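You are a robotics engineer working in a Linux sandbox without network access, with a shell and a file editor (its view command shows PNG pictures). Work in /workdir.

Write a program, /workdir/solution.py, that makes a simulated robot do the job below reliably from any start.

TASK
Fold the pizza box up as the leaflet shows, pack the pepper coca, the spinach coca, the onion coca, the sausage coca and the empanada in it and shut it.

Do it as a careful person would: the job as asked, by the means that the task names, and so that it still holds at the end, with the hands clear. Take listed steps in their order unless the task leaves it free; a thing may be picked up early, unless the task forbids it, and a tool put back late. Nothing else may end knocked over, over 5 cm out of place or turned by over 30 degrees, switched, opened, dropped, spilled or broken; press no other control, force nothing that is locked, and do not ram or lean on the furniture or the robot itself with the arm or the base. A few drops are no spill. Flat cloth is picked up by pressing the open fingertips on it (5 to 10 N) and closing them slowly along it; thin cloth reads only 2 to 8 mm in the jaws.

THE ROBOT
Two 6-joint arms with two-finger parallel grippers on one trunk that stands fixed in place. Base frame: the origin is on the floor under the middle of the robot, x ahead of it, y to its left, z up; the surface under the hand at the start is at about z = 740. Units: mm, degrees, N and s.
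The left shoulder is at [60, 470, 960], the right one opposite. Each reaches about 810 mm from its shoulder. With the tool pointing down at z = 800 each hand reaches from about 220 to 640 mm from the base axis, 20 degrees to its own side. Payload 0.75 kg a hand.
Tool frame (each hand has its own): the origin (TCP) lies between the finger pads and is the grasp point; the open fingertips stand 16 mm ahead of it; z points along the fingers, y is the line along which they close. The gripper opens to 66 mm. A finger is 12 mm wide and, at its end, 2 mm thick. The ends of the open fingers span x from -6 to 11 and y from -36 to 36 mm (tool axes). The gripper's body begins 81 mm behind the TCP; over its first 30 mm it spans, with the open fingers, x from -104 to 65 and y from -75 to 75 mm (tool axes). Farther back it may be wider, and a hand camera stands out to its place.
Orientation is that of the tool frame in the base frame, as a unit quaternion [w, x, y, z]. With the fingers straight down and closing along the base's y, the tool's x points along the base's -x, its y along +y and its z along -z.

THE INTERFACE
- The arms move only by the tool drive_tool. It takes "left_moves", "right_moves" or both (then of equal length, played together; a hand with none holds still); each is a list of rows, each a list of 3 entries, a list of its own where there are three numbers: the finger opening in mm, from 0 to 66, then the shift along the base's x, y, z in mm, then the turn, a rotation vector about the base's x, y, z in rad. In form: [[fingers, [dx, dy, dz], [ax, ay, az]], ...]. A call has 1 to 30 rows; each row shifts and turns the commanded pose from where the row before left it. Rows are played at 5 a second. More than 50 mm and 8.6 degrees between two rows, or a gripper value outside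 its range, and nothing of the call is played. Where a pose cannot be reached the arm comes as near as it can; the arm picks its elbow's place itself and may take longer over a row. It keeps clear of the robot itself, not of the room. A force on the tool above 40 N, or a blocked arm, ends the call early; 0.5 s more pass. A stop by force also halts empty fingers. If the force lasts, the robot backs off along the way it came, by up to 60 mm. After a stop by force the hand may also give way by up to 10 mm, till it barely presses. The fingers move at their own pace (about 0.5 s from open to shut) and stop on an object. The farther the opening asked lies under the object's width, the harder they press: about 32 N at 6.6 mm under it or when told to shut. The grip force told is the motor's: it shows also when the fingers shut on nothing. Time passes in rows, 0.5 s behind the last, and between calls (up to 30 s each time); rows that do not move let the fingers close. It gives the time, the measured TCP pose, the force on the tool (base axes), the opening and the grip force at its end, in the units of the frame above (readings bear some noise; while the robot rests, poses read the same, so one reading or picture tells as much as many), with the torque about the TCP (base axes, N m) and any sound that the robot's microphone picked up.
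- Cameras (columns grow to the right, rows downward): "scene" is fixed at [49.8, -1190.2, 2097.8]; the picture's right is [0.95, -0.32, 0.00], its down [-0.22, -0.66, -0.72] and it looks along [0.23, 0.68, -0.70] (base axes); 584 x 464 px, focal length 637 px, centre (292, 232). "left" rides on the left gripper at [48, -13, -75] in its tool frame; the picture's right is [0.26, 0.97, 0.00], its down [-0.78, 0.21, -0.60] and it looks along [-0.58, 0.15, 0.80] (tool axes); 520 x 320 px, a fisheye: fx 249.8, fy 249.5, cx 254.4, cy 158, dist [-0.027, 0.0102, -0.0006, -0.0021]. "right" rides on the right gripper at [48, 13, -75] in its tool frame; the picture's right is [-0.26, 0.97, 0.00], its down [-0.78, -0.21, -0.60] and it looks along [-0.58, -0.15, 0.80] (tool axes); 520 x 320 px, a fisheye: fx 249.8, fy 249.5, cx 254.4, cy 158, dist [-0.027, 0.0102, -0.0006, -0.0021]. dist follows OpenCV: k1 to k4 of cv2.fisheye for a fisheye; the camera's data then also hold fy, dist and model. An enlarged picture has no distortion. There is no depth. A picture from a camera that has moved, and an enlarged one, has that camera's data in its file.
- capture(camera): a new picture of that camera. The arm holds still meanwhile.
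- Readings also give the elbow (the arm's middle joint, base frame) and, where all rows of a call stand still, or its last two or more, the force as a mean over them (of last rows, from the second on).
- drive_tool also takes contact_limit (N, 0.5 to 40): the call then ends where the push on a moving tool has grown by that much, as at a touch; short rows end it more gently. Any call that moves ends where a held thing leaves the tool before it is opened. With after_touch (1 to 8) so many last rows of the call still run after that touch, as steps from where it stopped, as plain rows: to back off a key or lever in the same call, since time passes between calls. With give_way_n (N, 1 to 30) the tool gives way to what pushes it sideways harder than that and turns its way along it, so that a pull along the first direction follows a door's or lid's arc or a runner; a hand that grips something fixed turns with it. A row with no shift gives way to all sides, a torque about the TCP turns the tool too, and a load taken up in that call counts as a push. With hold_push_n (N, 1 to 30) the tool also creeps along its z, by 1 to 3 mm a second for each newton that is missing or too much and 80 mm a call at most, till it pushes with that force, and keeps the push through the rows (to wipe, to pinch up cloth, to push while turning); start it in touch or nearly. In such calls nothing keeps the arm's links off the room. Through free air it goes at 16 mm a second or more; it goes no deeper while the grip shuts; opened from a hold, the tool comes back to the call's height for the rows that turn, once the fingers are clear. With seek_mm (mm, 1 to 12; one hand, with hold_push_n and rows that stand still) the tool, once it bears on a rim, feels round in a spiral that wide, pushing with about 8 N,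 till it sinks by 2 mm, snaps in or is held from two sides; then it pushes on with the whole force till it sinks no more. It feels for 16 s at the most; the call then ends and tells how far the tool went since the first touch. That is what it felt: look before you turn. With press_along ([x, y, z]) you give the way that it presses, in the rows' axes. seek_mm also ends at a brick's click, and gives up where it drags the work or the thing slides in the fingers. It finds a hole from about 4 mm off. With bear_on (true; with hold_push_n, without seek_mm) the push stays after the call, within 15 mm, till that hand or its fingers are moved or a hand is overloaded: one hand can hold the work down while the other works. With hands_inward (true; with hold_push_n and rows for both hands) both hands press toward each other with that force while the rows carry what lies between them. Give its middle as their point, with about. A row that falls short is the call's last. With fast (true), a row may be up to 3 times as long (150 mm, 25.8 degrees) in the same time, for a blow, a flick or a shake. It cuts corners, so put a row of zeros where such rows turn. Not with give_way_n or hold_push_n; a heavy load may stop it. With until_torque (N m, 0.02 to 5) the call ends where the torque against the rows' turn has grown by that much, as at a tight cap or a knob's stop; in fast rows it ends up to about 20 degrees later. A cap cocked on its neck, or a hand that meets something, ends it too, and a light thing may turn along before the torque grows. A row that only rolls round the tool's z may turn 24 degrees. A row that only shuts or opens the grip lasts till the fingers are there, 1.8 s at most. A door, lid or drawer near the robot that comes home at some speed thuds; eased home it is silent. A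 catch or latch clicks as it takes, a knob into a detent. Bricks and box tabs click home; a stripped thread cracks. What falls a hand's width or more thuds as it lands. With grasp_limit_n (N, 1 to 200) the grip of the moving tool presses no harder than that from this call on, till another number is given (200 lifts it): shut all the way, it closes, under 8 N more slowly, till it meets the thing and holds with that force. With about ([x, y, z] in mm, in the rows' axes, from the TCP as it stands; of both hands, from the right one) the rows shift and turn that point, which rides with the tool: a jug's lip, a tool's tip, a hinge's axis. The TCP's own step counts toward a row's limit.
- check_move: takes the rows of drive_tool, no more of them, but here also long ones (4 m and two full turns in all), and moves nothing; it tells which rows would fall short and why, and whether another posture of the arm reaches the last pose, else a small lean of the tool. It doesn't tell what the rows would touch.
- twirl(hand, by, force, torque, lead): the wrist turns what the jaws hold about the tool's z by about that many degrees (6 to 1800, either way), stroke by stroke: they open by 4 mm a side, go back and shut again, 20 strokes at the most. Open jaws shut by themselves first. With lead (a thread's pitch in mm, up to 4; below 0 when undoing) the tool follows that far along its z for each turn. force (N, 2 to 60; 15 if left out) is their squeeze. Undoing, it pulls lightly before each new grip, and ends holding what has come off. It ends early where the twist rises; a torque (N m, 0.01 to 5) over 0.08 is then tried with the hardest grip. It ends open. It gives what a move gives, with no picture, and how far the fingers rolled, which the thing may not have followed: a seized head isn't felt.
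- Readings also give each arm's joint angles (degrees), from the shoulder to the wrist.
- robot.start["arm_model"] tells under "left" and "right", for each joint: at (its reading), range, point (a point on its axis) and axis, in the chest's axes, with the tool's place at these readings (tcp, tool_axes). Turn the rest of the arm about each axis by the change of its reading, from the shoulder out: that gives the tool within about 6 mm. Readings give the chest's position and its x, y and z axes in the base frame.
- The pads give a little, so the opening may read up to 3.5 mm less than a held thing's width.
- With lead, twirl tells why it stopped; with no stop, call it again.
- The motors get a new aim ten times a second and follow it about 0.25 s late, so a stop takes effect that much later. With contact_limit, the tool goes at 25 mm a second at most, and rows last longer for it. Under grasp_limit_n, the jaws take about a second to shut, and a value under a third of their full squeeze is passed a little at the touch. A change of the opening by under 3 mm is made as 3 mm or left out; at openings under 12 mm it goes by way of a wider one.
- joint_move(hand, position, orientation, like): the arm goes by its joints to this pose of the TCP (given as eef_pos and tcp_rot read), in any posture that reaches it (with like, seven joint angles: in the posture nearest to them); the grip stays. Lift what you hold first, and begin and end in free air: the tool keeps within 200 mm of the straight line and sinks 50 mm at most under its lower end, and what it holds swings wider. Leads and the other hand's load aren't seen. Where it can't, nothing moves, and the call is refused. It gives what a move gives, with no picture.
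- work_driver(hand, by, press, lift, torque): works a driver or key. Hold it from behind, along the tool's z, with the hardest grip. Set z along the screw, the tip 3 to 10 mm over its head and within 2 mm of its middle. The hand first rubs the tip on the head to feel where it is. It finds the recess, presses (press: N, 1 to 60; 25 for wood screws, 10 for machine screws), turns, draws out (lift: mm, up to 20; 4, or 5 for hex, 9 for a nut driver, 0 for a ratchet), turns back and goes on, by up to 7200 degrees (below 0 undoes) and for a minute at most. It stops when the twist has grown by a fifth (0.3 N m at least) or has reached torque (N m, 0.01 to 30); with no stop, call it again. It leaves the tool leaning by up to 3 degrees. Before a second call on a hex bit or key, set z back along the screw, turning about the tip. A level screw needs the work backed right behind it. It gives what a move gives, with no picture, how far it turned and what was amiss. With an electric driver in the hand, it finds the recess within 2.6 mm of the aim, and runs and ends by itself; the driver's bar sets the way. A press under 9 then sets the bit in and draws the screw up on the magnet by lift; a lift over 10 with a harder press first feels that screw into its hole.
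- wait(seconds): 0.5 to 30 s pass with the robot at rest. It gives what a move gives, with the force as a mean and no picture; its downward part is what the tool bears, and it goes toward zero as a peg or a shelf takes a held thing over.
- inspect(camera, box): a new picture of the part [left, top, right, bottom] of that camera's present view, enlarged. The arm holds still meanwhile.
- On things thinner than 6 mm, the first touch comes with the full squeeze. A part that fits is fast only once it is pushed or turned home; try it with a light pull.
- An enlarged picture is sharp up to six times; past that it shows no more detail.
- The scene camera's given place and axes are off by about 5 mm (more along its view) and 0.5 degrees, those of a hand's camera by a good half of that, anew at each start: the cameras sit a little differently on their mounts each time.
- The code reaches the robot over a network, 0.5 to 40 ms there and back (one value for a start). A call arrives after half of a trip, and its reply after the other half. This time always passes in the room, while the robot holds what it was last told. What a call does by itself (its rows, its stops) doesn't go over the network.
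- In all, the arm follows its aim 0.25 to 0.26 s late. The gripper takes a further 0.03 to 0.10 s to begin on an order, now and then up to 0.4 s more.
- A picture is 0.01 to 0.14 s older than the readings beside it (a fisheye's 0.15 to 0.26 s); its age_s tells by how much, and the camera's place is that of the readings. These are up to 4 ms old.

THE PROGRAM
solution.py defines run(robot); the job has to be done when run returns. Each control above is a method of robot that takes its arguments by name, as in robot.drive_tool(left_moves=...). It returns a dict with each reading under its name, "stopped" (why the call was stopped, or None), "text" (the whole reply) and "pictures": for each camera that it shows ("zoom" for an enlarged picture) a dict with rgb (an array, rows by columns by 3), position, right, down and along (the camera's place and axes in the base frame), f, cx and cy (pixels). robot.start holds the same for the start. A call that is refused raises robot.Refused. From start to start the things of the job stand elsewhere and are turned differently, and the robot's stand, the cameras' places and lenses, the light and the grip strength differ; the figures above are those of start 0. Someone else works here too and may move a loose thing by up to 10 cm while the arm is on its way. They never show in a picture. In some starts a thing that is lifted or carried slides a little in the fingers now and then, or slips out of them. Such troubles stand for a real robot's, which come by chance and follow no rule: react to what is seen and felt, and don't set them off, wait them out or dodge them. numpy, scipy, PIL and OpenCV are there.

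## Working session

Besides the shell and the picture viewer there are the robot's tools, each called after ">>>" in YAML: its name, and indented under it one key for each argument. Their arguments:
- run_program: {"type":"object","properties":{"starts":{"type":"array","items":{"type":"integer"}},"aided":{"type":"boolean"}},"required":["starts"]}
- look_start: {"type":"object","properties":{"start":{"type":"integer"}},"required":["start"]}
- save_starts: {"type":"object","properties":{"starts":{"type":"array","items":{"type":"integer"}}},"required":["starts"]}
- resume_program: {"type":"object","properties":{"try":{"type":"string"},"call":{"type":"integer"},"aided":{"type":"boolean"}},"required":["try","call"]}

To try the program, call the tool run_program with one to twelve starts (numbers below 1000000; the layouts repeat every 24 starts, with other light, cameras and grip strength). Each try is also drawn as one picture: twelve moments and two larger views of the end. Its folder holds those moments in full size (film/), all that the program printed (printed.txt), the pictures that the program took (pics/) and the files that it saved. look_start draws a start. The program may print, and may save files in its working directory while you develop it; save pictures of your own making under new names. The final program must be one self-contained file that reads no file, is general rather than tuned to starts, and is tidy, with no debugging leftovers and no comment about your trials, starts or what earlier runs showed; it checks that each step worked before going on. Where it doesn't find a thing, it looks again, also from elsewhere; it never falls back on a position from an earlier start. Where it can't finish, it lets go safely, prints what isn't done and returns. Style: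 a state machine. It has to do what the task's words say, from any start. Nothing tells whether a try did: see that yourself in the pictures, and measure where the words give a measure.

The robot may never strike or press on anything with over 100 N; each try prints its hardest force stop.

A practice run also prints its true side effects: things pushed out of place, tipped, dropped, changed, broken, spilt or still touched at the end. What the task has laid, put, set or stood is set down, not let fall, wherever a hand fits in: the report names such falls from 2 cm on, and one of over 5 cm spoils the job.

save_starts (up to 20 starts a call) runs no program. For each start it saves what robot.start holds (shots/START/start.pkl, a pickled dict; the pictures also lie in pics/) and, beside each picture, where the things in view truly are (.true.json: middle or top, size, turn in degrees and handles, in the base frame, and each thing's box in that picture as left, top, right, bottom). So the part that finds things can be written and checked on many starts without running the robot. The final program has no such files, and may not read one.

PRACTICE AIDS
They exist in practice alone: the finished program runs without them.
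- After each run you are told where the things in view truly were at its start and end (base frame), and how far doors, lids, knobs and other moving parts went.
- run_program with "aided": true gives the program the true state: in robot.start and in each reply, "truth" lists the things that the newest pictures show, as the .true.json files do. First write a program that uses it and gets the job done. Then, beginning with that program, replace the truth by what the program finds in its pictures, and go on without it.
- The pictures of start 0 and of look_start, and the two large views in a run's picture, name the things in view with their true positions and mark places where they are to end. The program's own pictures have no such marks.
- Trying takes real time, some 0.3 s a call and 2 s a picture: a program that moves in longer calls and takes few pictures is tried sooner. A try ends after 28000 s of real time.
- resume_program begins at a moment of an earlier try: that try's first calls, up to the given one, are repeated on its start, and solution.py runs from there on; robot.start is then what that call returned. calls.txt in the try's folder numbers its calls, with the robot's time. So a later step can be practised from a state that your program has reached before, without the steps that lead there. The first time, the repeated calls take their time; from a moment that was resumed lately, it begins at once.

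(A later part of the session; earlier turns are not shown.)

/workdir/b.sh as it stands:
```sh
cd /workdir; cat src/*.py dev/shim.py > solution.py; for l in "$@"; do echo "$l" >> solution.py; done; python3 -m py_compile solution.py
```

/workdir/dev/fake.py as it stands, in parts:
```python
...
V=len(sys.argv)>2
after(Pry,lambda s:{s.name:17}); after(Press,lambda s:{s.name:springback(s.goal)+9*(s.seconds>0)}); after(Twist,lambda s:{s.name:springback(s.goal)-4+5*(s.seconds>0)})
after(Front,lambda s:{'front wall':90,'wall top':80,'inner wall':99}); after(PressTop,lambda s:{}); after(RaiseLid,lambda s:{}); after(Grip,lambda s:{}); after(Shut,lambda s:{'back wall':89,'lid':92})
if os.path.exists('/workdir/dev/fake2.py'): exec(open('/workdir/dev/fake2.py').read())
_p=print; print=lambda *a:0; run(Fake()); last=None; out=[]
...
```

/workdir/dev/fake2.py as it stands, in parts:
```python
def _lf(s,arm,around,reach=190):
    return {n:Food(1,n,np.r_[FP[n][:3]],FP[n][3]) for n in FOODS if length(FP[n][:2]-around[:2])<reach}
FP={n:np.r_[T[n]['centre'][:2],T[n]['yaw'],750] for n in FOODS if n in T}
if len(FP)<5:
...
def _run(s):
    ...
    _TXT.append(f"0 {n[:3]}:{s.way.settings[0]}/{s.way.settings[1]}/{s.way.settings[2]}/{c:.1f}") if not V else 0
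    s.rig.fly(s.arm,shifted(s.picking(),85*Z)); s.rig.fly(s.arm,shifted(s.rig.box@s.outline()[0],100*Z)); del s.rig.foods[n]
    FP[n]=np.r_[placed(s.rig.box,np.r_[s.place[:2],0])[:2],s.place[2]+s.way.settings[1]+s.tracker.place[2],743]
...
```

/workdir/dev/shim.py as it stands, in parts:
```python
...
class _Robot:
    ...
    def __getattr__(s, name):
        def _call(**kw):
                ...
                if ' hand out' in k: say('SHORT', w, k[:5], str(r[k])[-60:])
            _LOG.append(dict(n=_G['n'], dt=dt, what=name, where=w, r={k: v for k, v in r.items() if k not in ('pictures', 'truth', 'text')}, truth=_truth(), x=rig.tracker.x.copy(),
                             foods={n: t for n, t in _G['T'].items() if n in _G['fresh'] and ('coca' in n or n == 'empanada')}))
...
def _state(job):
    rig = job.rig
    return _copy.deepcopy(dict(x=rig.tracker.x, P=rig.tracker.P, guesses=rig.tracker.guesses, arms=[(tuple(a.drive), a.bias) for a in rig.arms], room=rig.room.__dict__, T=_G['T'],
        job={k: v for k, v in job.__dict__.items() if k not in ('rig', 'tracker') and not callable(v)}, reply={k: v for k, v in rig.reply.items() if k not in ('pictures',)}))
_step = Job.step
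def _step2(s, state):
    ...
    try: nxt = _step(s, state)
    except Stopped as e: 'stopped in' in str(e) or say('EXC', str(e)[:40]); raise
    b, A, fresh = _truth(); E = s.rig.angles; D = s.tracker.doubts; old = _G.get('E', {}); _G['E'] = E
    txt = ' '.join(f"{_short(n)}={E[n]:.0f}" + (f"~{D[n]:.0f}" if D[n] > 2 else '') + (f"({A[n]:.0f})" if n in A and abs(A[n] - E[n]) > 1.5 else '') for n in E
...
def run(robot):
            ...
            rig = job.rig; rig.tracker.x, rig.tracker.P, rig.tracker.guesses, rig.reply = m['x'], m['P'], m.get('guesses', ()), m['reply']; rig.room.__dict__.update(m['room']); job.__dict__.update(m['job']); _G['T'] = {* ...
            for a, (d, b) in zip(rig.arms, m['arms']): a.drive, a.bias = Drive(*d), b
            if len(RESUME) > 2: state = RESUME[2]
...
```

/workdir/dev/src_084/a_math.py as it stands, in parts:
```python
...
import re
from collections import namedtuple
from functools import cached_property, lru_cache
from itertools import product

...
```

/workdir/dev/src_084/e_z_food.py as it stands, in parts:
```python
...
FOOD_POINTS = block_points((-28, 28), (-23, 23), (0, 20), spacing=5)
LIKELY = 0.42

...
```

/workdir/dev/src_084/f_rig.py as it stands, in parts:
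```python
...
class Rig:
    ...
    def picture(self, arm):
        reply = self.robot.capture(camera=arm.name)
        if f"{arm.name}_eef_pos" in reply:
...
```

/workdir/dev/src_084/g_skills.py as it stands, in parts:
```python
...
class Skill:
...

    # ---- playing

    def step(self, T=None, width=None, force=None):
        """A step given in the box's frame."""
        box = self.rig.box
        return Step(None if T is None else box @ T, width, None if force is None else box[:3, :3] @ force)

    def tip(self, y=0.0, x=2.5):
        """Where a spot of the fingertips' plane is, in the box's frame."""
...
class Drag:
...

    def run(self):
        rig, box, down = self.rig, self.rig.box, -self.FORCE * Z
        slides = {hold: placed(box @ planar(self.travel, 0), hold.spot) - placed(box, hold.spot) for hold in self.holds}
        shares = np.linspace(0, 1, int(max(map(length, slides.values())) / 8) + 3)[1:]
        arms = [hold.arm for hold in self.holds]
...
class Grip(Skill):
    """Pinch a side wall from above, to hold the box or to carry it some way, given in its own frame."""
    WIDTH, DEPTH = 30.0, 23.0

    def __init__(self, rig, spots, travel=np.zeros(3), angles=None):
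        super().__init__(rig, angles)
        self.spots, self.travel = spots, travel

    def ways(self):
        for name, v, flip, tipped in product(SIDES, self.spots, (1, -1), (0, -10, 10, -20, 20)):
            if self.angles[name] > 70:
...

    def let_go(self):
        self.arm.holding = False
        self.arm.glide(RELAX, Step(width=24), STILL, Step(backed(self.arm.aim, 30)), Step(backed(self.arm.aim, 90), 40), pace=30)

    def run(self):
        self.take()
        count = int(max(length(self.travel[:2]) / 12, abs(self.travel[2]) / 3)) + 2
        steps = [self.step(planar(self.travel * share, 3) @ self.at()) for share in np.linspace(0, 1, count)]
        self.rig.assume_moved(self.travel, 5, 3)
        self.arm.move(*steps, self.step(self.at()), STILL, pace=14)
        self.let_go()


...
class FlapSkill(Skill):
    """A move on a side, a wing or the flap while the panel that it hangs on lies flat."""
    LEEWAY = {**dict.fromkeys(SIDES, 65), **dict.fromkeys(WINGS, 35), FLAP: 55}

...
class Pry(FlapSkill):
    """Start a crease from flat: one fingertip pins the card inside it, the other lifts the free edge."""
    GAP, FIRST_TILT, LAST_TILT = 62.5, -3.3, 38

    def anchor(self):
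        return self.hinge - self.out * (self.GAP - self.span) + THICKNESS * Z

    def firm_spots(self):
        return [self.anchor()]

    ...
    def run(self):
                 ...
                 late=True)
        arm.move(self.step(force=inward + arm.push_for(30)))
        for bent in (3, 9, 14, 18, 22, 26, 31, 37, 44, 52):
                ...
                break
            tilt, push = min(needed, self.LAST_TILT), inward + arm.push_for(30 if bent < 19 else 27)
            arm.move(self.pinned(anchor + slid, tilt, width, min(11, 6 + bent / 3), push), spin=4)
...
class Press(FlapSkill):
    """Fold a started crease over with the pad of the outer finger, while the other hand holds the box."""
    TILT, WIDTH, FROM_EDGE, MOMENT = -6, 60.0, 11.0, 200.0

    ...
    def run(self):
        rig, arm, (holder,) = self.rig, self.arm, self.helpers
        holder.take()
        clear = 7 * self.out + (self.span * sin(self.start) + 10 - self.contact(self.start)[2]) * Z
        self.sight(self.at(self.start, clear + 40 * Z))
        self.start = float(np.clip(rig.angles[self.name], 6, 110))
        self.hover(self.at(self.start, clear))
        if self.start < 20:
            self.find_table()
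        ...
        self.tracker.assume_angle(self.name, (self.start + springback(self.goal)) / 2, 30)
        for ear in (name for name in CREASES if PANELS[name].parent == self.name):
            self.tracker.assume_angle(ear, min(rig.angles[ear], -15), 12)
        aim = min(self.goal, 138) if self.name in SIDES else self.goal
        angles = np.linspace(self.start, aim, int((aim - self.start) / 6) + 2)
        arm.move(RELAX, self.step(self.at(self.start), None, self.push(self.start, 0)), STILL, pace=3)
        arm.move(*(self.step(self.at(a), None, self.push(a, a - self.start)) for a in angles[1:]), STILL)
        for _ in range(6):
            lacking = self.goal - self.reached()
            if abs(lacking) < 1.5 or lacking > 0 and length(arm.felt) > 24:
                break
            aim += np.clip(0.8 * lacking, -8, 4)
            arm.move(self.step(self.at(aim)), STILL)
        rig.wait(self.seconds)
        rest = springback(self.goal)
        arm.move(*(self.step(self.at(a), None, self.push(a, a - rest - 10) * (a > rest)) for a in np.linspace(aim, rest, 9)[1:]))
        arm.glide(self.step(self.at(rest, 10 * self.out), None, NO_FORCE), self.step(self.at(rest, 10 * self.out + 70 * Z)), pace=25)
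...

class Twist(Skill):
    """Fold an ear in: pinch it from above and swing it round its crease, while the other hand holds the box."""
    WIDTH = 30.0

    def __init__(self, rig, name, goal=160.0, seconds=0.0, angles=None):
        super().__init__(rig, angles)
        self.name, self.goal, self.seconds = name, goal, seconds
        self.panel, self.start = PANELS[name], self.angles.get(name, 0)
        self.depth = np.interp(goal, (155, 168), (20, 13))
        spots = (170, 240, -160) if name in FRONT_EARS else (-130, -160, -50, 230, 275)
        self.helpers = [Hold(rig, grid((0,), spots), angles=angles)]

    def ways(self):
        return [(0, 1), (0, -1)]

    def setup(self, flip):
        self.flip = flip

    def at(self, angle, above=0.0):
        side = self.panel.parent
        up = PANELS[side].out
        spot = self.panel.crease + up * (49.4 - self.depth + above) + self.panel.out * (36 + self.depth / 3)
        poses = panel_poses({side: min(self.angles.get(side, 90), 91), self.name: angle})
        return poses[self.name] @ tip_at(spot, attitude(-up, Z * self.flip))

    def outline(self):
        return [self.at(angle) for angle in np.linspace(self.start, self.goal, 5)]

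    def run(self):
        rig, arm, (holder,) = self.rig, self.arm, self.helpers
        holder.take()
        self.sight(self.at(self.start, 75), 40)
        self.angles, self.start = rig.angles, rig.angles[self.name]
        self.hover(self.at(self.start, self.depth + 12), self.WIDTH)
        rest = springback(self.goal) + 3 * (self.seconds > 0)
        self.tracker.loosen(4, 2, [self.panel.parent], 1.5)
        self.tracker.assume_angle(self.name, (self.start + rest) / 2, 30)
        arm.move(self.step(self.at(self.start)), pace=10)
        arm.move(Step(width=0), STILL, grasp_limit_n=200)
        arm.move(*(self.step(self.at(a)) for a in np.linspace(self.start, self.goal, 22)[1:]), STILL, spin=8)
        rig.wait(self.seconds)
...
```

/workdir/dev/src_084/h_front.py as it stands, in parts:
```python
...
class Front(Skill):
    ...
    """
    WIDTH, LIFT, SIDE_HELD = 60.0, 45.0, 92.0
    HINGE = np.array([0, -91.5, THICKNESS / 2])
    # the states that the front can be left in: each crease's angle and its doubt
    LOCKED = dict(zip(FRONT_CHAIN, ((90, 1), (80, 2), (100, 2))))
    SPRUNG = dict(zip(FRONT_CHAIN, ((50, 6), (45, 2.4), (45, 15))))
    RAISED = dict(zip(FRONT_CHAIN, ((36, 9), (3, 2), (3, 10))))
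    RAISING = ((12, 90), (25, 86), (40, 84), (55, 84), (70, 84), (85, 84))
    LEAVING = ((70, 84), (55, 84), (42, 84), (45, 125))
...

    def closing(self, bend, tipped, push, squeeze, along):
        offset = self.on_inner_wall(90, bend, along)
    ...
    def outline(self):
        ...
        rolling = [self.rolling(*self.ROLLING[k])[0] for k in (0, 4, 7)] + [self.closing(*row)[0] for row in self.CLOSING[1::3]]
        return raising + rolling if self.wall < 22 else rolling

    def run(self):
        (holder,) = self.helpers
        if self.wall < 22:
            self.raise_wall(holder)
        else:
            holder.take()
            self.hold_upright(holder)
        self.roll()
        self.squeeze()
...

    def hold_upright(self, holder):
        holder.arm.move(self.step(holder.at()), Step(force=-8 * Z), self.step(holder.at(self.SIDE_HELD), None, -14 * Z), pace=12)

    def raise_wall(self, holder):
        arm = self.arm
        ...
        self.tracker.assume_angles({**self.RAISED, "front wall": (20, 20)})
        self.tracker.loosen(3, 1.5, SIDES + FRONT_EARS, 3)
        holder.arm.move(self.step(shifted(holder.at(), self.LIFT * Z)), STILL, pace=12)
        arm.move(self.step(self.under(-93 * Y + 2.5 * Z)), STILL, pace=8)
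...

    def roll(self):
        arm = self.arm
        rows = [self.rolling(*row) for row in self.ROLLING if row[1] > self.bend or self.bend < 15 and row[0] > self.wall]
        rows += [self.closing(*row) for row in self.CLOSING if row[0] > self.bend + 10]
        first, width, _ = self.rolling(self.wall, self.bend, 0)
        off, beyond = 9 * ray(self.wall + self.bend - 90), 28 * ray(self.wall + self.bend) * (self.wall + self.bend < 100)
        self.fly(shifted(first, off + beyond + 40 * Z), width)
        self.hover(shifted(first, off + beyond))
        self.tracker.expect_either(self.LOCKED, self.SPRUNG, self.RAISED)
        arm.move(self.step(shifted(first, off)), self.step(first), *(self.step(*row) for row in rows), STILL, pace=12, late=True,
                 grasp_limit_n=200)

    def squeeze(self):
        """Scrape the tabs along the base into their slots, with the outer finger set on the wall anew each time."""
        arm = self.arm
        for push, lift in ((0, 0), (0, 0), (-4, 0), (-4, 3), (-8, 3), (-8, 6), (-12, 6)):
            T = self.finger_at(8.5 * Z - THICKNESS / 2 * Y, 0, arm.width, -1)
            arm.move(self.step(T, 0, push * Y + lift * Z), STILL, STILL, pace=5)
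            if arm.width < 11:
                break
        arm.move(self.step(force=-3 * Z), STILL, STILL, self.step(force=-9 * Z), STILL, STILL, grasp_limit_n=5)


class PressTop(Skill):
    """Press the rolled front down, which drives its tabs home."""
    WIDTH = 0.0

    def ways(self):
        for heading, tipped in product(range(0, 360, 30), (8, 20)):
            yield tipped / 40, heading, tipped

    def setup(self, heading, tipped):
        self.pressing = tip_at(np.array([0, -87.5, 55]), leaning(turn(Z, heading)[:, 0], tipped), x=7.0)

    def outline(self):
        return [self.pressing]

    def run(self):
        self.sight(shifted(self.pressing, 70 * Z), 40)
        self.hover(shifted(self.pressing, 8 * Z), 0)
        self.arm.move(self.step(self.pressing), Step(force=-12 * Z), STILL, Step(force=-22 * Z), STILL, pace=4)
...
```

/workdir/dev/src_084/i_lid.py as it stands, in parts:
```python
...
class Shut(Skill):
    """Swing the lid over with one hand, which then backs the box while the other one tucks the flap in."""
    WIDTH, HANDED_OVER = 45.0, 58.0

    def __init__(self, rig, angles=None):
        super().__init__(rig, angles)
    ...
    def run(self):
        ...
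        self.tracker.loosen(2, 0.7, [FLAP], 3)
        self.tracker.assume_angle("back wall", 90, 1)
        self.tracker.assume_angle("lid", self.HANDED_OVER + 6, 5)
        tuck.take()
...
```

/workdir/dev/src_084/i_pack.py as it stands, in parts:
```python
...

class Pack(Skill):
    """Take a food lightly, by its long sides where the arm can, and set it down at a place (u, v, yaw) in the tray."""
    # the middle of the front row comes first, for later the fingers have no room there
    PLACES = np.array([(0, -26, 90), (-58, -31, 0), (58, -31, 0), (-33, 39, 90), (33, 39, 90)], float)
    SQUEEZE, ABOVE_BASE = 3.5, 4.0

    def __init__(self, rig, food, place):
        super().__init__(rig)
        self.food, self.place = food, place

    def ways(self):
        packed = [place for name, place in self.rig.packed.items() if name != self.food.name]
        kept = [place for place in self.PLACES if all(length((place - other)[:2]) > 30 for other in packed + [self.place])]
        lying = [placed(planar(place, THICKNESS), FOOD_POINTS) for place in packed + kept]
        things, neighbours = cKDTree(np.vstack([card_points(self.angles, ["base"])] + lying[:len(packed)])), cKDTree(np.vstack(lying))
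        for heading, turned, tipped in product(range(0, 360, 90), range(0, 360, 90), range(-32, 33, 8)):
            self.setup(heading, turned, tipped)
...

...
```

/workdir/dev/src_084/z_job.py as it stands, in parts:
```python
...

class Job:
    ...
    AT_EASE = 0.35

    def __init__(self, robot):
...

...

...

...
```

```bash
cd /workdir && cat > /tmp/e2.py <<'EOF'
exec(open('/workdir/dev/ed.py').read())
between('src/f_rig.py','    def call(self','    # ---- moving','''    def call(self, control, **arguments):
        try:
            self.reply = control(**arguments)
        except self.robot.Refused as refusal:
            raise Stopped(str(refusal)) from refusal
        self.clicks += self.reply.get("heard", "").count("click")

''')
edit('src/f_rig.py',
('self.call("drive_tool", ','self.call(self.robot.drive_tool, '),
('self.call("wait", ','self.call(self.robot.wait, '),
('self.call("capture", camera=arm.name)','self.robot.capture(camera=arm.name)'))

# ---------------- skills
edit('src/g_skills.py',
('''    """Pinch a side wall from above, to hold the box or to carry it some way, given in its own frame."""
    WIDTH, DEPTH = 30.0, 23.0

    def __init__(self, rig, spots, travel=np.zeros(3), angles=None):
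        super().__init__(rig, angles)
        self.spots, self.travel = spots, travel

    def ways(self):
        for name, v, flip, tipped in product(SIDES, self.spots,''','''    """Pinch a side wall from above, to hold the box, or to carry it some way and leave that side upright."""
    WIDTH, DEPTH, UPRIGHT = 30.0, 23.0, 92.5

    def __init__(self, rig, spots, travel=np.zeros(3), angles=None, sides=SIDES):
        super().__init__(rig, angles)
        self.spots, self.travel, self.sides = spots, travel, sides

    def ways(self):
        for name, v, flip, tipped in product(self.sides, self.spots,'''),
('''    def let_go(self):
        self.arm.holding = False
        self.arm.glide(RELAX, Step(width=24)''','''    def stand_upright(self):
        self.arm.move(self.step(self.at()), Step(force=-8 * Z), self.step(self.at(self.UPRIGHT), None, -14 * Z), pace=12)
        self.tracker.assume_angle(self.name, self.UPRIGHT - 1, 2)

    def let_go(self):
        self.arm.holding = False
        self.arm.glide(RELAX, Step(width=24)'''),
('''        self.take()
        count = int(max(length(self.travel[:2]) / 12, abs(self.travel[2]) / 3)) + 2
        steps = [self.step(planar(self.travel * share, 3) @ self.at()) for share in np.linspace(0, 1, count)]
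        self.rig.assume_moved(self.travel, 5, 3)
        self.arm.move(*steps, self.step(self.at()), STILL, pace=14)
        self.let_go()
''','''        self.rig.park(self.arm.other)
        self.take()
        count = int(np.ceil(max(length(self.travel[:2]) / 12, abs(self.travel[2]) / 3))) * 1
        steps = [self.step(planar(self.travel * share, 3) @ self.at()) for share in np.linspace(0, 1, count + bool(count))]
        self.rig.assume_moved(self.travel, 5, 3)
        self.arm.move(*steps, self.step(self.at()), STILL, pace=14)
        self.stand_upright()
        self.let_go()
'''),
("**dict.fromkeys(WINGS, 35)","**dict.fromkeys(WINGS, 25)"),
('''    GAP, FIRST_TILT, LAST_TILT = 62.5, -3.3, 38

''','''    GAP, FIRST_TILT, LAST_TILT = 62.5, -3.3, 38

    def __init__(self, rig, name, angles=None, pressing=30.0):
        super().__init__(rig, name, angles)
        self.pressing = pressing

'''),
("arm.move(self.step(force=inward + arm.push_for(30)))","arm.move(self.step(force=inward + arm.push_for(self.pressing)))"),
("arm.push_for(30 if bent < 19 else 27)","arm.push_for(self.pressing - 3 * (bent > 18))"),
("-6, 60.0, 11.0, 200.0","-6, 60.0, 14.0, 200.0"),
)
edit('src/g_skills.py',
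("""        count = int(np.ceil(max(length(self.travel[:2]) / 12, abs(self.travel[2]) / 3))) * 1
        steps = [self.step(planar(self.travel * share, 3) @ self.at()) for share in np.linspace(0, 1, count + bool(count))]
""","""        count = int(max(length(self.travel[:2]) / 12, abs(self.travel[2]) / 3)) + 2 * self.travel.any()
        steps = [self.step(planar(self.travel * share, 3) @ self.at()) for share in np.linspace(0, 1, count)]
"""))
between('src/g_skills.py','''        for ear in (name for name in CREASES if PANELS[name].parent == self.name):''','''        rig.wait(self.seconds)
        rest = springback(self.goal)
''','''        for ear in (name for name in CREASES if PANELS[name].parent == self.name):
            self.tracker.assume_angle(ear, -35, 10)
        aim = self.bend_over(min(self.goal, 145) if self.name in SIDES else self.goal)
        for _ in range(8):
            lacking = self.goal - self.reached()
            if lacking < 1.5 or length(arm.felt) > 24:
                break
            aim += min(0.8 * lacking, 4)
            arm.move(self.step(self.at(aim)), STILL)
''')
edit('src/g_skills.py',
('''    def run(self):
        rig, arm, (holder,) = self.rig, self.arm, self.helpers
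        holder.take()
        clear = 7''','''    def bend_over(self, goal):
        """Push the card over in stages, trimming the push after each so that the fingertip keeps to its way."""
        arm, trim = self.arm, NO_FORCE
        arm.move(RELAX, self.step(self.at(self.start), None, self.push(self.start, 0)), STILL, pace=3)
        stages = [self.start] + [angle for angle in (85, 108, 128, 148) if self.start + 8 < angle < goal - 5] + [goal]
        for first, last in zip(stages, stages[1:]):
            steps = [self.step(self.at(angle), None, self.push(angle, angle - self.start))
                     for angle in np.linspace(first, last, int(abs(last - first) / 6) + 2)[1:]]
            arm.move(*(step._replace(force=step.force + trim) for step in steps), STILL)
            trim = capped(trim + arm.force_to_arrive(2) - arm.drive.force, 5)
        return goal

    def run(self):
        rig, arm, (holder,) = self.rig, self.arm, self.helpers
        holder.take()
        clear = 7'''))
edit('src/g_skills.py',
("""        aim = self.bend_over(min(self.goal, 145) if self.name in SIDES else self.goal)
""","""        aim = min(self.goal, 145) if self.name in SIDES else self.goal
        self.bend_over(aim)
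"""),
("""            trim = capped(trim + arm.force_to_arrive(2) - arm.drive.force, 5)
        return goal
""","""            trim = capped(trim + arm.force_to_arrive(2) - arm.drive.force, 5)
"""))
between('src/g_skills.py','class Twist(Skill):',None,'''class Twist(Skill):
    """Fold an ear in: pinch it from above and swing it round its crease, while the other hand holds the box."""
    WIDTH, SECONDS, SIDE_LEFT_AT = 30.0, 30, 93.0

    def __init__(self, rig, name, goal=168.0, angles=None):
        super().__init__(rig, angles)
        self.name, self.goal = name, goal
        self.panel, self.start = PANELS[name], self.angles.get(name, 0)
        self.depth = np.interp(goal, (155, 168), (20, 13))
        spots = (170, 240, -160) if name in FRONT_EARS else (-130, -160, -50, 230, 275)
        self.helpers = [Hold(rig, grid((0,), spots), angles=angles)]

    def ways(self):
        return [(0, 1), (0, -1)]

    def setup(self, flip):
        self.flip = flip

    def at(self, angle, above=0.0):
        side = self.panel.parent
        up = PANELS[side].out
        spot = self.panel.crease + up * (49.4 - self.depth + above) + self.panel.out * (36 + self.depth / 3)
        leaning_in = np.interp(angle - self.start, (0, 40), (self.angles[side], self.SIDE_LEFT_AT))
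        return panel_poses({side: leaning_in, self.name: angle})[self.name] @ tip_at(spot, attitude(-up, Z * self.flip))

    def outline(self):
        return [self.at(angle) for angle in np.linspace(self.start, self.goal, 5)]

    def swing(self, first, last, count):
        """A light push inward keeps the side from being bent back meanwhile."""
        inward = -2 * PANELS[self.panel.parent].out
        return [self.step(self.at(angle), None, inward * (angle > 60)) for angle in np.linspace(first, last, count)[1:]]

    def run(self):
        rig, arm, (holder,) = self.rig, self.arm, self.helpers
        holder.take()
        self.sight(self.at(self.start, 75), 40)
        self.angles, self.start = rig.angles, rig.angles[self.name]
        self.hover(self.at(self.start, self.depth + 12), self.WIDTH)
        rest = 86 if self.name in FRONT_EARS else 98
        self.tracker.loosen(4, 2, [self.panel.parent], 2)
        self.tracker.assume_angle(self.name, (self.start + rest) / 2, 30)
        arm.move(self.step(self.at(self.start)), pace=10)
        arm.move(Step(width=0), STILL, grasp_limit_n=200)
        arm.move(*self.swing(self.start, self.goal, 26), STILL, spin=8)
        rig.wait(self.SECONDS)
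        arm.move(*self.swing(self.goal, rest, 11), spin=8)
        self.tracker.assume_angle(self.name, rest, 15)
        arm.glide(Step(None, 22, NO_FORCE), STILL, self.step(self.at(rest, 35)), self.step(self.at(rest, 90), 40), pace=30)
        holder.lift_off()
''')

# ---------------- front
edit('src/h_front.py',
("WIDTH, LIFT, SIDE_HELD = 60.0, 45.0, 92.0","WIDTH, LIFT = 60.0, 45.0"),
("""    LOCKED = dict(zip(FRONT_CHAIN, ((90, 1), (80, 2), (100, 2))))
    SPRUNG = dict(zip(FRONT_CHAIN, ((50, 6), (45, 2.4), (45, 15))))
    RAISED = dict(zip(FRONT_CHAIN, ((36, 9), (3, 2), (3, 10))))
""","""    LOCKED = dict(zip(FRONT_CHAIN + FRONT_EARS, ((90, 1), (84, 2.4), (96, 2.4), (90, 1), (90, 1))))
    SPRUNG = dict(zip(FRONT_CHAIN + FRONT_EARS, ((51, 5), (36, 2.4), (63, 8), (86, 2.4), (86, 2.4))))
    RAISED = dict(zip(FRONT_CHAIN + FRONT_EARS, ((36, 9), (3, 2), (3, 10), (86, 2.4), (86, 2.4))))
"""),
("""    def closing(self, bend,""","""    def straddling(self, wall):
        return self.finger_at(44 * ray(wall) + 6 * ray(wall - 90), 36, OPEN, -1), OPEN, NO_FORCE

    def closing(self, bend,"""),
("""        return raising + rolling if self.wall < 22 else rolling
""","""        return raising + rolling if self.wall < 22 else rolling if self.bend < 70 else [self.straddling(self.wall)[0]] + rolling[3:]
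"""),
("""            holder.take()
            self.hold_upright(holder)
        self.roll()
        self.squeeze()
""","""            holder.take()
            holder.stand_upright()
        self.rig.clicks = 0
        self.roll()
        self.squeeze()
"""),
("""    def hold_upright(self, holder):
        holder.arm.move(self.step(holder.at()), Step(force=-8 * Z), self.step(holder.at(self.SIDE_HELD), None, -14 * Z), pace=12)

""",""),
("""        self.hold_upright(holder)
        arm.move(*""","""        holder.stand_upright()
        arm.move(*"""),
("""        self.tracker.loosen(3, 1.5, SIDES + FRONT_EARS, 3)
""","""        self.tracker.loosen(3, 1.5, SIDES, 2)
"""),
)
between('src/h_front.py','    def roll(self):','class PressTop','''    def roll(self):
        """Bring the wall upright and bend the inner wall down behind it, from however far it was bent before."""
        if self.bend < 70:
            wall = max(self.wall - 9, 21)
            rows = [(wall, self.bend, 0)] + [row for row in self.ROLLING if row[1] > self.bend or self.bend < 15 and row[0] > wall]
            rows = [self.rolling(*row) for row in rows]
            off, beyond = 9 * ray(wall + self.bend - 90), 28 * ray(wall + self.bend) * (wall + self.bend < 100)
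        else:
            rows = [self.straddling(wall) for wall in np.linspace(self.wall, 90, 6)]
            off, beyond = np.zeros(3), -35 * rows[0][0][:3, 2]
        rows += [self.closing(*row) for row in self.CLOSING if row[0] > self.bend - 15]
        first, width, _ = rows[0]
        self.fly(shifted(first, off + beyond + 40 * Z), width)
        self.hover(shifted(first, off + beyond))
        self.tracker.expect_either(self.LOCKED, self.SPRUNG, self.RAISED)
        self.arm.move(self.step(shifted(first, off)), *(self.step(*row) for row in rows), STILL, pace=12, late=True,
                      grasp_limit_n=200)

    def on_front_wall(self, height, tipped=0.0):
        return self.finger_at(height * Z - THICKNESS / 2 * Y, tipped, self.arm.width, -1)

    def squeeze(self):
        """Scrape the tabs along the base into their slots, with the outer finger set on the wall anew each time."""
        arm = self.arm
        for push, lift in ((0, 0), (0, 0), (-4, 0), (-4, 3), (-8, 3), (-8, 6), (-12, 6)):
            arm.move(self.step(self.on_front_wall(8.5), 0, push * Y + lift * Z), STILL, STILL, pace=5)
            if arm.width < 11:
                break
        for _ in range(3):
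            arm.move(self.step(force=-3 * Z), STILL, STILL, self.step(force=-9 * Z), STILL, STILL, grasp_limit_n=5)
            if self.rig.clicks:
                break
            self.pull_down()

    def pull_down(self):
        """Take the two walls higher up and rock them while drawing them down."""
        arm = self.arm
        arm.move(Step(None, arm.width + 6, NO_FORCE), STILL, self.step(self.on_front_wall(22)), pace=5)
        arm.move(Step(width=0), STILL, STILL, grasp_limit_n=200)
        arm.move(self.step(self.on_front_wall(20), None, -14 * Z), STILL, pace=5)
        down = arm.push_for(30, 24)
        arm.move(*(self.step(self.on_front_wall(20, tipped), None, down) for tipped in (5, 0, -6, 0)), STILL, spin=3)


''')
EOF
python3 /tmp/e2.py
```

```text
(no output)
```

```bash
cd /workdir && cat > /tmp/e3.py <<'EOF'
exec(open('/workdir/dev/ed.py').read())
between('src/h_front.py','        if self.bend < 70:\n','        rows += [self.closing','''        if self.bend < 25:
            first = max(self.wall - 9, 21)
            rows = [self.rolling(wall, max(bend, self.bend), push) for wall, bend, push in ((first, 0, 0),) + self.ROLLING
                    if wall >= first]
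            off, beyond = 9 * ray(first + self.bend - 90), 28 * ray(first + self.bend)
        else:
            rows = [self.straddling(wall) for wall in np.linspace(self.wall, 90, 6)]
            rows += [self.rolling(*row) for row in self.ROLLING if row[1] > self.bend]
            off, beyond = np.zeros(3), -35 * lean(Y, 36)
''')
edit('src/h_front.py',
("""        first, width, _ = rows[0]
        self.fly(shifted(first, off + beyond + 40 * Z), width)
        self.hover(shifted(first, off + beyond))
""","""        entry, width, _ = rows[0]
        self.fly(shifted(entry, off + beyond + 40 * Z), width)
        self.hover(shifted(entry, off + beyond))
"""),
("self.arm.move(self.step(shifted(first, off)), *","self.arm.move(self.step(shifted(entry, off)), *"),
("""        return raising + rolling if self.wall < 22 else rolling if self.bend < 70 else [self.straddling(self.wall)[0]] + rolling[3:]
""","""        if self.bend >= 25:
            return [self.straddling(self.wall)[0]] + rolling[2:]
        return raising + rolling if self.wall < 22 else rolling
"""),
("""        if self.wall < 22:
            self.raise_wall(holder)""","""        if self.wall < 22 and self.bend < 25:
            self.raise_wall(holder)"""))

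edit('src/i_lid.py',
("""        self.tracker.assume_angle("back wall", 90, 1)
""","""        self.tracker.assume_angles(dict.fromkeys(BACK_EARS + ("back wall",), (90, 1)))
"""))

# ---------------- pack
between('src/i_pack.py','class Pack(Skill):','    def ways(self):','''class Pack(Skill):
    """Take a food lightly, by its long sides where the arm can, and set it down at a place (u, v, yaw) in the tray."""
    # the middle of the front row comes first, for later the fingers have no room there
    PLACES = np.array([(0, -26, 90), (-58, -31, 0), (58, -31, 0), (-33, 39, 90), (33, 39, 90)], float)
    SQUEEZE, ABOVE_BASE = 3.5, 4.0

    def __init__(self, rig, food, place):
        super().__init__(rig)
        self.food, self.others = food, [other for name, other in rig.packed.items() if name != food.name]
        self.place = max((place + np.r_[shift, 0] for shift in grid(*[range(-10, 11, 2)] * 2)),
                         key=lambda spot: min(clearance(spot, self.others), 6) - length(spot - place) / 10)

''')
edit('src/i_pack.py',
("""        packed = [place for name, place in self.rig.packed.items() if name != self.food.name]
        kept = [place for place in self.PLACES if all(length((place - other)[:2]) > 30 for other in packed + [self.place])]
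        lying = [placed(planar(place, THICKNESS), FOOD_POINTS) for place in packed + kept]
        things, neighbours = cKDTree(np.vstack([card_points(self.angles, ["base"])] + lying[:len(packed)])), cKDTree(np.vstack(lying))
""","""        kept = free_places(self.others + [self.place])
        lying = [placed(planar(place, THICKNESS), FOOD_POINTS) for place in self.others]
        things = cKDTree(np.vstack([card_points(self.angles, ["base", "lid"])] + lying))
"""),
("""            if gap > 3 and neighbours.query(placed(self.lying, FOOD_POINTS))[0].min() > 3:
""","""            if gap > 3 and clearance(self.place + turned * Z, self.others + kept) > min(clearance(self.place, self.others + kept) - 1, 3):
"""))
EOF
python3 /tmp/e3.py
```

```text
(no output)
```

```bash
cd /workdir && cat > src/i_pack.py <<'EOF'


# ---------------------------------------------------------------- packing

class Pack(Skill):
    """Take a food lightly, by its long sides where the arm can, and set it down at a place (u, v, yaw) in the tray."""
    SQUEEZE, ABOVE_BASE = 3.5, 4.0

    def __init__(self, rig, food, place):
        super().__init__(rig)
        self.food, self.others = food, rig.packed_but(food.name)
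        self.place = max((place + np.r_[shift, 0] for shift in grid(*[range(-10, 11, 2)] * 2)),
                         key=lambda spot: min(clearance(spot, self.others), 6) - length(spot - place) / 10)
        self.wary = True

    def ways(self):
        neighbours = self.others + free_places(self.others + [self.place])
        lying = [placed(planar(place, THICKNESS), FOOD_POINTS) for place in self.others]
        things = cKDTree(np.vstack([card_points(self.angles, ["base", "lid"])] + lying))
        for heading, turned, tipped in product(range(0, 360, 90), range(0, 360, 90), range(-32, 33, 8)):
            self.setup(heading, turned, tipped)
            hands = hand_parts(self.outline()[0], self.span + 8) + hand_parts(inverse(self.rig.box) @ self.picking(), self.opening)
            gap = min(things.query(np.vstack(hands), distance_upper_bound=8)[0].min(), 8)
            if gap > 3 and clearance(self.place + turned * Z, neighbours) > min(clearance(self.place, neighbours) - 1, 3):
                yield abs(tipped) / 70 + (heading % 180) / 300 + (turned % 180) / 900 + (8 - gap) / 15, heading, turned, tipped

    def setup(self, heading, turned, tipped):
        self.span = FOOD_SIZE[int(heading % 180 == 0)]
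        self.opening = OPEN if self.rig.in_tray(self.food) is None else self.span + 8
        self.grasp = tip_at(Z * (4 + 5 * abs(sin(tipped))), leaning(turn(Z, heading)[:, 0], tipped))
        self.lying = planar(self.place + turned * Z, THICKNESS + self.ABOVE_BASE)

    def picking(self):
        return self.food.pose @ self.grasp

    def outline(self):
        return [self.lying @ self.grasp]

    @cached_property
    def picks(self):
        """For each way, the pose that takes the food."""
        return np.reshape([self.setup(*settings) or self.picking() for settings in self.table[0]], (-1, 1, 4, 4))

    def ratings(self, arm, boxes):
        clear = self.rig.comfort(arm, pose(45 * Z) @ self.picks) + 0.2
        upright = np.maximum(1 - 1.4 * self.table[1], 0.02)
        return np.minimum(super().ratings(arm, boxes), np.min([arm.ease(self.picks), clear, upright], 0))

    def run(self):
        self.rig.park(self.arm.other)
        self.aim_at_food()
        self.take()
        taken = self.arm.aim
        try:
            self.carry()
            self.lower()
        except Stopped:
            if self.has_food():
                self.put_back(taken)
            raise
        self.rig.set_down.add(self.food.name)
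        self.let_go()

    def aim_at_food(self):
        """Look at the food from ever closer, and stay with it while it has hardly moved."""
        rig, arm, name = self.rig, self.arm, self.food.name
        rig.fly(arm, shifted(self.picking(), 85 * Z + 15 * self.picking()[:3, 0]))
        for closer in (True, False):
            picture = rig.picture(arm)
            camera = self.tracker.camera(picture)
            found = find_foods(picture, camera, self.food.pose[:3, 3], 140).get(name)
            found = found and measure_food(picture, camera, found)
            if not found or found.score < LIKELY:
                del rig.foods[name]
                raise Stopped(f"the {name} is not where it was")
            levels = TABLE + np.array([0, BOARD, BOARD + 18] if rig.in_tray(found) is None else [THICKNESS, THICKNESS + 18])
            level = levels[abs(levels - found.z - 1).argmin()]
            moved = found.place - self.food.place
            moved[2] = wrapped(2 * moved[2]) / 2
            rig.foods[name] = self.food = found._replace(place=self.food.place + moved, z=np.clip(found.z, level - 3, level + 2))
            if length(moved) > (30 if closer else 12):
                raise Stopped(f"the {name} has been moved")
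            arm.glide(Step(shifted(self.picking(), (42 if closer else 24) * Z), OPEN if closer else self.opening), pace=15)

    def has_food(self):
        return -14 < self.arm.width - self.span < 3

    def take(self):
        arm = self.arm
        arm.move(Step(self.picking()), STILL, pace=8)
        self.rig.set_down.discard(self.food.name)
        arm.move(Step(width=0), STILL, STILL, STILL, grasp_limit_n=self.SQUEEZE)
        for _ in range(4):
            width = arm.width
            arm.move(STILL, STILL)
            if abs(arm.width - width) < 0.5:
                break
        if not self.has_food():
            raise Stopped(f"the {self.food.name} is not in the fingers")
        self.hold_as(self.food)

    def hold_as(self, food):
        """Take in where the food is in the fingers, which centre it and line it up between them."""
        off, closing = (inverse(food.pose) @ self.arm.pose - self.grasp)[:3, 3], self.grasp[:3, 1]
        self.grasp = shifted(self.grasp, off - closing * (off @ closing))

    def held(self):
        """Where the food in the fingers should be now."""
        T = self.arm.pose @ inverse(self.grasp)
        return self.food._replace(place=np.r_[T[:2, 3], bearing(T[1, 0], T[0, 0])], z=T[2, 3])

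    def bring_over(self, T, height):
        arm, over = self.arm, shifted(T, height * Z)
        arm.move(*arm.route(over, None, self.rig.safe_height((arm.aim, over)) - 8), pace=25, free=True, laden=True)

    def carry(self):
        """Bring the food low over its place, and look there at it and at the box."""
        rig, arm = self.rig, self.arm
        del rig.foods[self.food.name]
        arm.move(Step(shifted(arm.aim, 10 * Z)), Step(shifted(arm.aim, 45 * Z)), pace=15, laden=True)
        self.bring_over(rig.box @ self.outline()[0], 68)
        self.tracker.loosen(2.5, 1)
        if not self.look():
            self.bring_over(rig.box @ self.outline()[0], 140)
            self.tracker.loosen(40, 8)
            if not self.look() and self.wary:
                raise Stopped("the box is not where it was")

    def look(self):
        """See how the food sits in the fingers. Tells whether the box was found too."""
        picture = self.rig.picture(self.arm)
        if not self.has_food():
            raise Stopped(f"the {self.food.name} has slipped out")
        seen = measure_food(picture, self.tracker.camera(picture), self.held())
        if seen.score > LIKELY - 0.1:
            self.hold_as(seen._replace(z=min(seen.z, self.held().z)))
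        picture.hide(self.tracker.camera(picture), [placed(self.held().pose, FOOD_POINTS)])
        return self.tracker.fit_box(picture)

    def lower(self):
        arm, placing = self.arm, self.rig.box @ self.outline()[0]
        self.bring_over(placing, 68)
        arm.move(Step(shifted(placing, 24 * Z)), pace=12, free=True, laden=True)
        arm.move(Step(shifted(placing, 22 * Z)), Step(placing), STILL, pace=7, laden=True)
        if length(difference(arm.pose, placing)[:3]) > 9:
            raise Stopped(f"the {self.food.name} has not got to its place")

    def put_back(self, taken):
        self.arm.move(Step(shifted(self.arm.aim, 20 * Z), 0), pace=10, laden=True)
        self.bring_over(taken, 45)
        self.arm.move(Step(shifted(taken, 3 * Z)), STILL, pace=7, laden=True)
        self.let_go()

    def let_go(self):
        arm = self.arm
        arm.move(Step(width=self.span + 8), STILL, STILL)
        arm.glide(Step(shifted(arm.aim, 25 * Z)), Step(shifted(arm.aim, 70 * Z)), pace=15)
        arm.glide(Step(shifted(arm.aim, 40 * Z + 20 * arm.aim[:3, 0]), OPEN))
EOF
cat >> src/e_z_food.py <<'EOF'


# Places (u, v, yaw) in the tray. The middle of the front row comes first, for later the fingers have no room there.
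PLACES = np.array([(0, -26, 90), (-58, -31, 0), (58, -31, 0), (-33, 39, 90), (33, 39, 90)], float)
FLOOR_MIDDLE, FLOOR_SIZE = np.array([0, 6]), np.array([186, 156])


def free_places(taken):
    """What is left when each packed food has used up the place nearest to it."""
    free = list(PLACES)
    for other in taken:
        del free[np.argmin([length((place - other)[:2]) for place in free])]
    return free


def clearance(place, others=()):
    """How far a food at a place in the tray lies from other foods, and from where the flap and the wings come down."""
    rim = placed(planar(place, 0), FOOD_POINTS[FOOD_POINTS[:, 2] == 0])
    gaps = [(abs(placed(inverse(planar(other, 0)), rim)[:, :2]) - FOOD_SIZE / 2).max(1).min() for other in others]
    return min(gaps + [(FLOOR_SIZE / 2 - abs(rim[:, :2] - FLOOR_MIDDLE)).min()])
EOF
cat > /tmp/e4.py <<'EOF'
exec(open('/workdir/dev/ed.py').read())
edit('src/e_z_food.py',("LIKELY = 0.42","LIKELY, SURE = 0.42, 0.55"))
edit('src/f_rig.py',
("        self.foods, self.packed = {}, {}\n","        self.foods, self.packed, self.set_down = {}, {}, set()\n"))
between('src/f_rig.py','    def look_for_foods','    def in_tray','''    def look_for_foods(self, arm, around, reach=190):
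        """Take note of the foods that this hand sees round a point: those that are well packed, and the others."""
        picture = self.picture(arm)
        for name, food in find_foods(picture, self.tracker.camera(picture), around, reach).items():
            if self.is_well_packed(food):
                self.accept(food)
            elif food.score > (SURE if name in self.packed else self.foods[name].score if name in self.foods else 0):
                self.packed.pop(name, None)
                self.foods[name] = food

    def is_well_packed(self, food):
        place = self.in_tray(food)
        return (food.name in self.set_down and place is not None and clearance(place) > -2
                and all(length((place - other)[:2]) > 42 for other in self.packed_but(food.name)))

    def accept(self, food):
        self.foods.pop(food.name, None)
        self.packed[food.name] = self.in_tray(food)

    def packed_but(self, name):
        return [place for other, place in self.packed.items() if other != name]

''')
edit('src/a_math.py',("from collections import namedtuple","from collections import Counter, namedtuple"))
edit('src/g_skills.py',("""    # ---- playing

""","""    # ---- playing

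    @property
    def lookout(self):
        \"\"\"The hand that has a good view of the work when the move is over.\"\"\"
        return self.arm

"""))
edit('src/i_lid.py',("""    WIDTH, HANDED_OVER = 45.0, 58.0
""","""    WIDTH, HANDED_OVER = 45.0, 58.0
    lookout = None
"""))

between('src/z_job.py','class Job:','    # ---- finding things','''class Job:
    """The state machine. Each state looks at what is done, does one step and names the next state."""
    AT_EASE = 0.35
    STAGES = {"survey": "finding the blank", "fold_sides": "the sides", "fold_ears": "the ears", "fold_front": "the front",
              "lock_front": "the tabs", "fold_wings": "the wings", "fold_flap": "the flap", "raise_lid": "raising the lid",
              "pack": "packing", "shut": "shutting the lid"}

    def __init__(self, robot):
        self.rig = Rig(robot)
        self.tracker = self.rig.tracker
        self.tries, self.force_stops, self.bends = Counter(), Counter(), {}
        self.stage, self.doing, self.trouble, self.last_seen = "survey", None, None, []

    def run(self, state="survey"):
        while state:
            self.stage = state if state in self.STAGES else self.stage
            try:
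                state = self.step(state)
            except Stopped as stop:
                self.force_stops[self.doing] += "force" in str(stop)
                state = "recover"
            except Stuck as stuck:
                self.trouble, state = stuck, "give_up"

    def step(self, state):
        return getattr(self, state)()

    def attempt(self, what, most):
        """Count a try at something, and tell how many came before it."""
        self.doing = what
        self.tries[what] += 1
        if self.tries[what] > most:
            raise Stuck(f"{what} did not work in {most} tries")
        return self.tries[what] - 1

    def once_before(self, what, preparation):
        """Tells whether a preparation is still allowed before the next try at something, and counts it."""
        key = preparation, what, self.tries[what]
        self.tries[key] += 1
        return self.tries[key] == 1

    # ---- troubles

    def let_go(self):
        rig = self.rig
        for arm in rig.arms:
            arm.fixed_lag, arm.holding = None, False
        low = [arm for arm in rig.arms if arm.aim[2, 3] < rig.safe_height() - 10]
        if low:
            rig.move({arm: [Step(None, max(arm.width + 14 * (arm.reading("grip_force") > 1), 24), NO_FORCE), STILL] for arm in low})
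            rig.move({arm: [Step(backed(arm.aim, 60))] for arm in low}, 15, free=True)

    def recover(self):
        """After a move that ended early: let go, draw back and look again."""
        self.attempt("getting clear", 30)
        self.let_go()
        if self.stage != "survey":
            self.tracker.loosen(15, 5, CREASES, 1)
            self.rig.inspect([name for name, doubt in self.tracker.doubts.items() if doubt > 2.5], 2.5)
        return self.stage

    def give_up(self):
        with suppress(Stopped):
            self.let_go()
            self.rig.park(*self.rig.arms)
        print(f"Not done: {', '.join(list(self.STAGES.values())[list(self.STAGES).index(self.stage):])} ({self.trouble}).")

''')
edit('src/a_math.py',("from functools import","from contextlib import suppress\nfrom functools import"))
between('src/z_job.py','    def recover(self):\n        """After a move that ended early: let go, draw back and look again."""\n        rig = self.rig','    # ---- finding a place','')
edit('src/z_job.py',
("dict.fromkeys(SIDES, 90)\n","dict.fromkeys(SIDES, 93)\n"),
("        tray = {**dict.fromkeys(SIDES + FRONT_EARS + BACK_EARS + FRONT_CHAIN, 90)}","        tray = dict.fromkeys(SIDES + FRONT_EARS + BACK_EARS + FRONT_CHAIN, 90)"),
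("[Twist(rig, name, 170, angles=sides) for","[Twist(rig, name, angles={**sides, name: -40}) for"),
("""        if not self.tracker.knows(creases, 3) and self.tries.get(f"seeing for {what}", 0) <= self.tries.get(what, 0):
            self.attempt(f"seeing for {what}", most + 1)
""","""        if not self.tracker.knows(creases, 3) and self.once_before(what, "looking"):
"""),
("self.tries.get(what, 0) // 2","self.tries[what] // 2"),
("        if now < self.AT_EASE:\n            if self.move","        if now < self.AT_EASE and (self.once_before(what, \"moving the box\") or not possible):\n            if self.move"),
("rig.inspect(creases, within, skill.arm)","rig.inspect(creases, within, skill.lookout)"),
("""            self.perform(Pry(rig, name), group, f"lifting the {name}", 10, [name], 2)
""","""            what = f"lifting the {name}"
            self.perform(Pry(rig, name, pressing=max(30 - 2.5 * self.force_stops[what], 22)), group, what, 10, [name], 2)
"""),
('(SIDES, "sides", 85, 90, 146, 60)','(SIDES, "sides", 92, 96, 156, 60)'),
("(74 if name in FRONT_EARS else 89)","(78 if name in FRONT_EARS else 89)"),
("""        name = todo[0]
        rest, first, seconds = (82, 155, 0) if name in FRONT_EARS else (95, 168, 30)
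        twist = Twist(self.rig, name, min(self.bend_for(name, rest, first), 180), seconds)
        if self.perform(twist, "ears", f"folding the {name}", 6, [name]):
            self.bends[name] = twist.goal
""","""        name, what = todo[0], f"folding the {todo[0]}"
        self.perform(Twist(self.rig, name, min(168 + 4 * self.tries[what], 180)), "ears", what, 6, [name])
"""),
("""        self.perform(Front(self.rig), "front", "rolling the front", 5, FRONT_CHAIN, 2.5)
        return "fold_front"
""","""        for name in SIDES:
            what = f"standing the {name} upright"
            if self.rig.angles[name] < 90.5 and self.tries[what] <= self.tries["rolling the front"]:
                self.perform(Grip(self.rig, (40, 0, 60), sides=[name]), "front", what, 9, [name])
                return "fold_front"
        self.perform(Front(self.rig), "front", "rolling the front", 6, FRONT_CHAIN, 2.5)
        return "fold_front"
"""),
("""        if not self.perform(PressTop(self.rig), "front", "pressing the tabs home", 4, FRONT_CHAIN, 2.5):
            return "lock_front"
        return "fold_wings" if self.front_is_rolled() else "fold_front"
""","""        \"\"\"Press on the front until both tabs have clicked, or until it is plain that it holds.\"\"\"
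        what = "pressing the tabs home"
        if not self.front_is_rolled():
            return "fold_front"
        if self.rig.clicks >= len(TABS) or self.tries[what] >= 3:
            return "fold_wings"
        self.perform(PressTop(self.rig), "front", what, 3, FRONT_CHAIN, 2.5)
        return "lock_front"
"""),
('(WINGS, "wings", 92, 97, 156, 45)','(WINGS, "wings", 92, 99, 168, 30)'),
("""            return "find_foods"
        self.perform(RaiseLid""","""            return "pack"
        self.perform(RaiseLid"""),
("self.note_foods(rig.look_for_foods(arm, spot))","rig.look_for_foods(arm, spot)"),
("""        missing = [name for name in FOODS if name not in {**rig.foods, **rig.packed}]
        return "find_foods" if missing else "pack"
""","""        return "pack"
"""),
("""        free = [place for place in Pack.PLACES if all(length((place - other)[:2]) > 30 for other in rig.packed.values())]
""","""        free = free_places(rig.packed.values())
"""),
)
between('src/z_job.py','    def note_foods','    def packing','')
between('src/z_job.py','    def pack(self):',None,'''    def pack(self):
        rig = self.rig
        if len(rig.packed) == len(FOODS):
            return "check_tray"
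        if len(rig.packed) + len(rig.foods) < len(FOODS):
            return "find_foods"
        moves = self.packing()
        hardest = min(moves, key=lambda move: move.comfort(rig.box[None])[0])
        now = max(hardest.comfort(rig.box[None])[0], 0)
        if now < self.AT_EASE and self.once_before("packing", "moving the box"):
            self.move_box_for(hardest, "pack", now)
            return "pack"
        move, what = moves[0], f"packing the {moves[0].food.name}"
        if rig.in_tray(move.food) is not None and (self.tries[what] > 3 or not move.choose(rig.box)):
            rig.accept(move.food)
            return "pack"
        move.wary = self.tries[what] < 2
        try:
            if self.perform(move, "pack", what, 8):
                rig.look_for_foods(move.arm, placed(rig.box, np.r_[move.place[:2], THICKNESS]), 100)
        finally:
            self.last_seen = [move.food.pose[:3, 3]] + [np.r_[arm.pose[:2, 3], TABLE + 5] for arm in [move.arm] if arm]
        return "pack"

    def check_tray(self):
        rig, middle = self.rig, placed(self.rig.box, THICKNESS * Z)
        if self.attempt("checking the tray", 20) < 3:
            for arm, view in islice(rig.vantages(middle), 1):
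                rig.fly(arm, view)
                rig.look_for_foods(arm, middle)
        return "pack" if rig.foods else "shut"

    # ---- shutting

    def shut(self):
        angles = self.rig.angles
        if angles["back wall"] > 80 and angles["back wall"] + angles["lid"] > 172:
            return "finish"
        self.perform(Shut(self.rig), "shut", "shutting the lid", 6, ["back wall", "lid"])
        return "shut"

    def finish(self):
        self.rig.park(*self.rig.arms)


def run(robot):
    Job(robot).run()
''')
edit('src/a_math.py',("from itertools import product","from itertools import islice, product"))
edit('dev/shim.py',
("room=rig.room.__dict__, T=_G['T'],","room=rig.room.__dict__, T=_G['T'], food=({n: tuple(f) for n, f in rig.foods.items()}, rig.packed, rig.set_down, rig.clicks),"),
("            for a, (d, b) in zip(rig.arms","            F, rig.packed, rig.set_down, rig.clicks = m['food']; rig.foods = {n: Food(*f) for n, f in F.items()}\n            for a, (d, b) in zip(rig.arms"),
("if k not in ('rig', 'tracker') and","if k not in ('rig', 'tracker', 'trouble') and"),
("    except Stopped as e: 'stopped in' in str(e) or say('EXC', str(e)[:40]); raise\n","    except Stopped as e: 'stopped in' in str(e) or say('EXC', str(e)[:60]); raise\n    except Stuck as e: say('STUCK', str(e)); raise\n"),
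("if k not in ('pictures', 'truth', 'text')}","if k not in ('pictures', 'truth', 'text')}"),
)
edit('dev/fake2.py',("""    return {n:Food(1,n,np.r_[FP[n][:3]],FP[n][3]) for n in FOODS if length(FP[n][:2]-around[:2])<reach}
""","""    for n in FOODS:
        if length(FP[n][:2]-around[:2])<reach:
            f=Food(1,n,np.r_[FP[n][:3]],FP[n][3])
            if s.is_well_packed(f): s.accept(f)
            else: s.foods[n]=f
"""),("del s.rig.foods[n]","del s.rig.foods[n]; s.rig.set_down.add(n)"))
edit('dev/fake.py',("after(Twist,lambda s:{s.name:springback(s.goal)-4+5*(s.seconds>0)})","after(Twist,lambda s:{s.name:86 if 'front' in s.name else 98})"),
("{s.name:springback(s.goal)+9*(s.seconds>0)}","{s.name:springback(s.goal)+7*(s.seconds>0),**{e:-40 for e in CREASES if PANELS[e].parent==s.name}}"))
EOF
python3 /tmp/e4.py && sh b.sh && time python3 dev/fake.py 0
```

```text
0 survey(442,134,179) sides(410,120,180) ears(390,100,165) ears(360,60,158) wings(440,120,165) wings(440,140,172) pack(350,40,188) 0 pep:0/0/0/2.2 0 spi:0/0/0/3.2 0 oni:0/0/0/3.7 0 sau:0/0/0/3.1 0 emp:0/0/0/2.9 362 end 20:51 real 18s cpu 18s sim 627s
real	0m18.904s
user	0m18.035s
sys	0m0.918s
```

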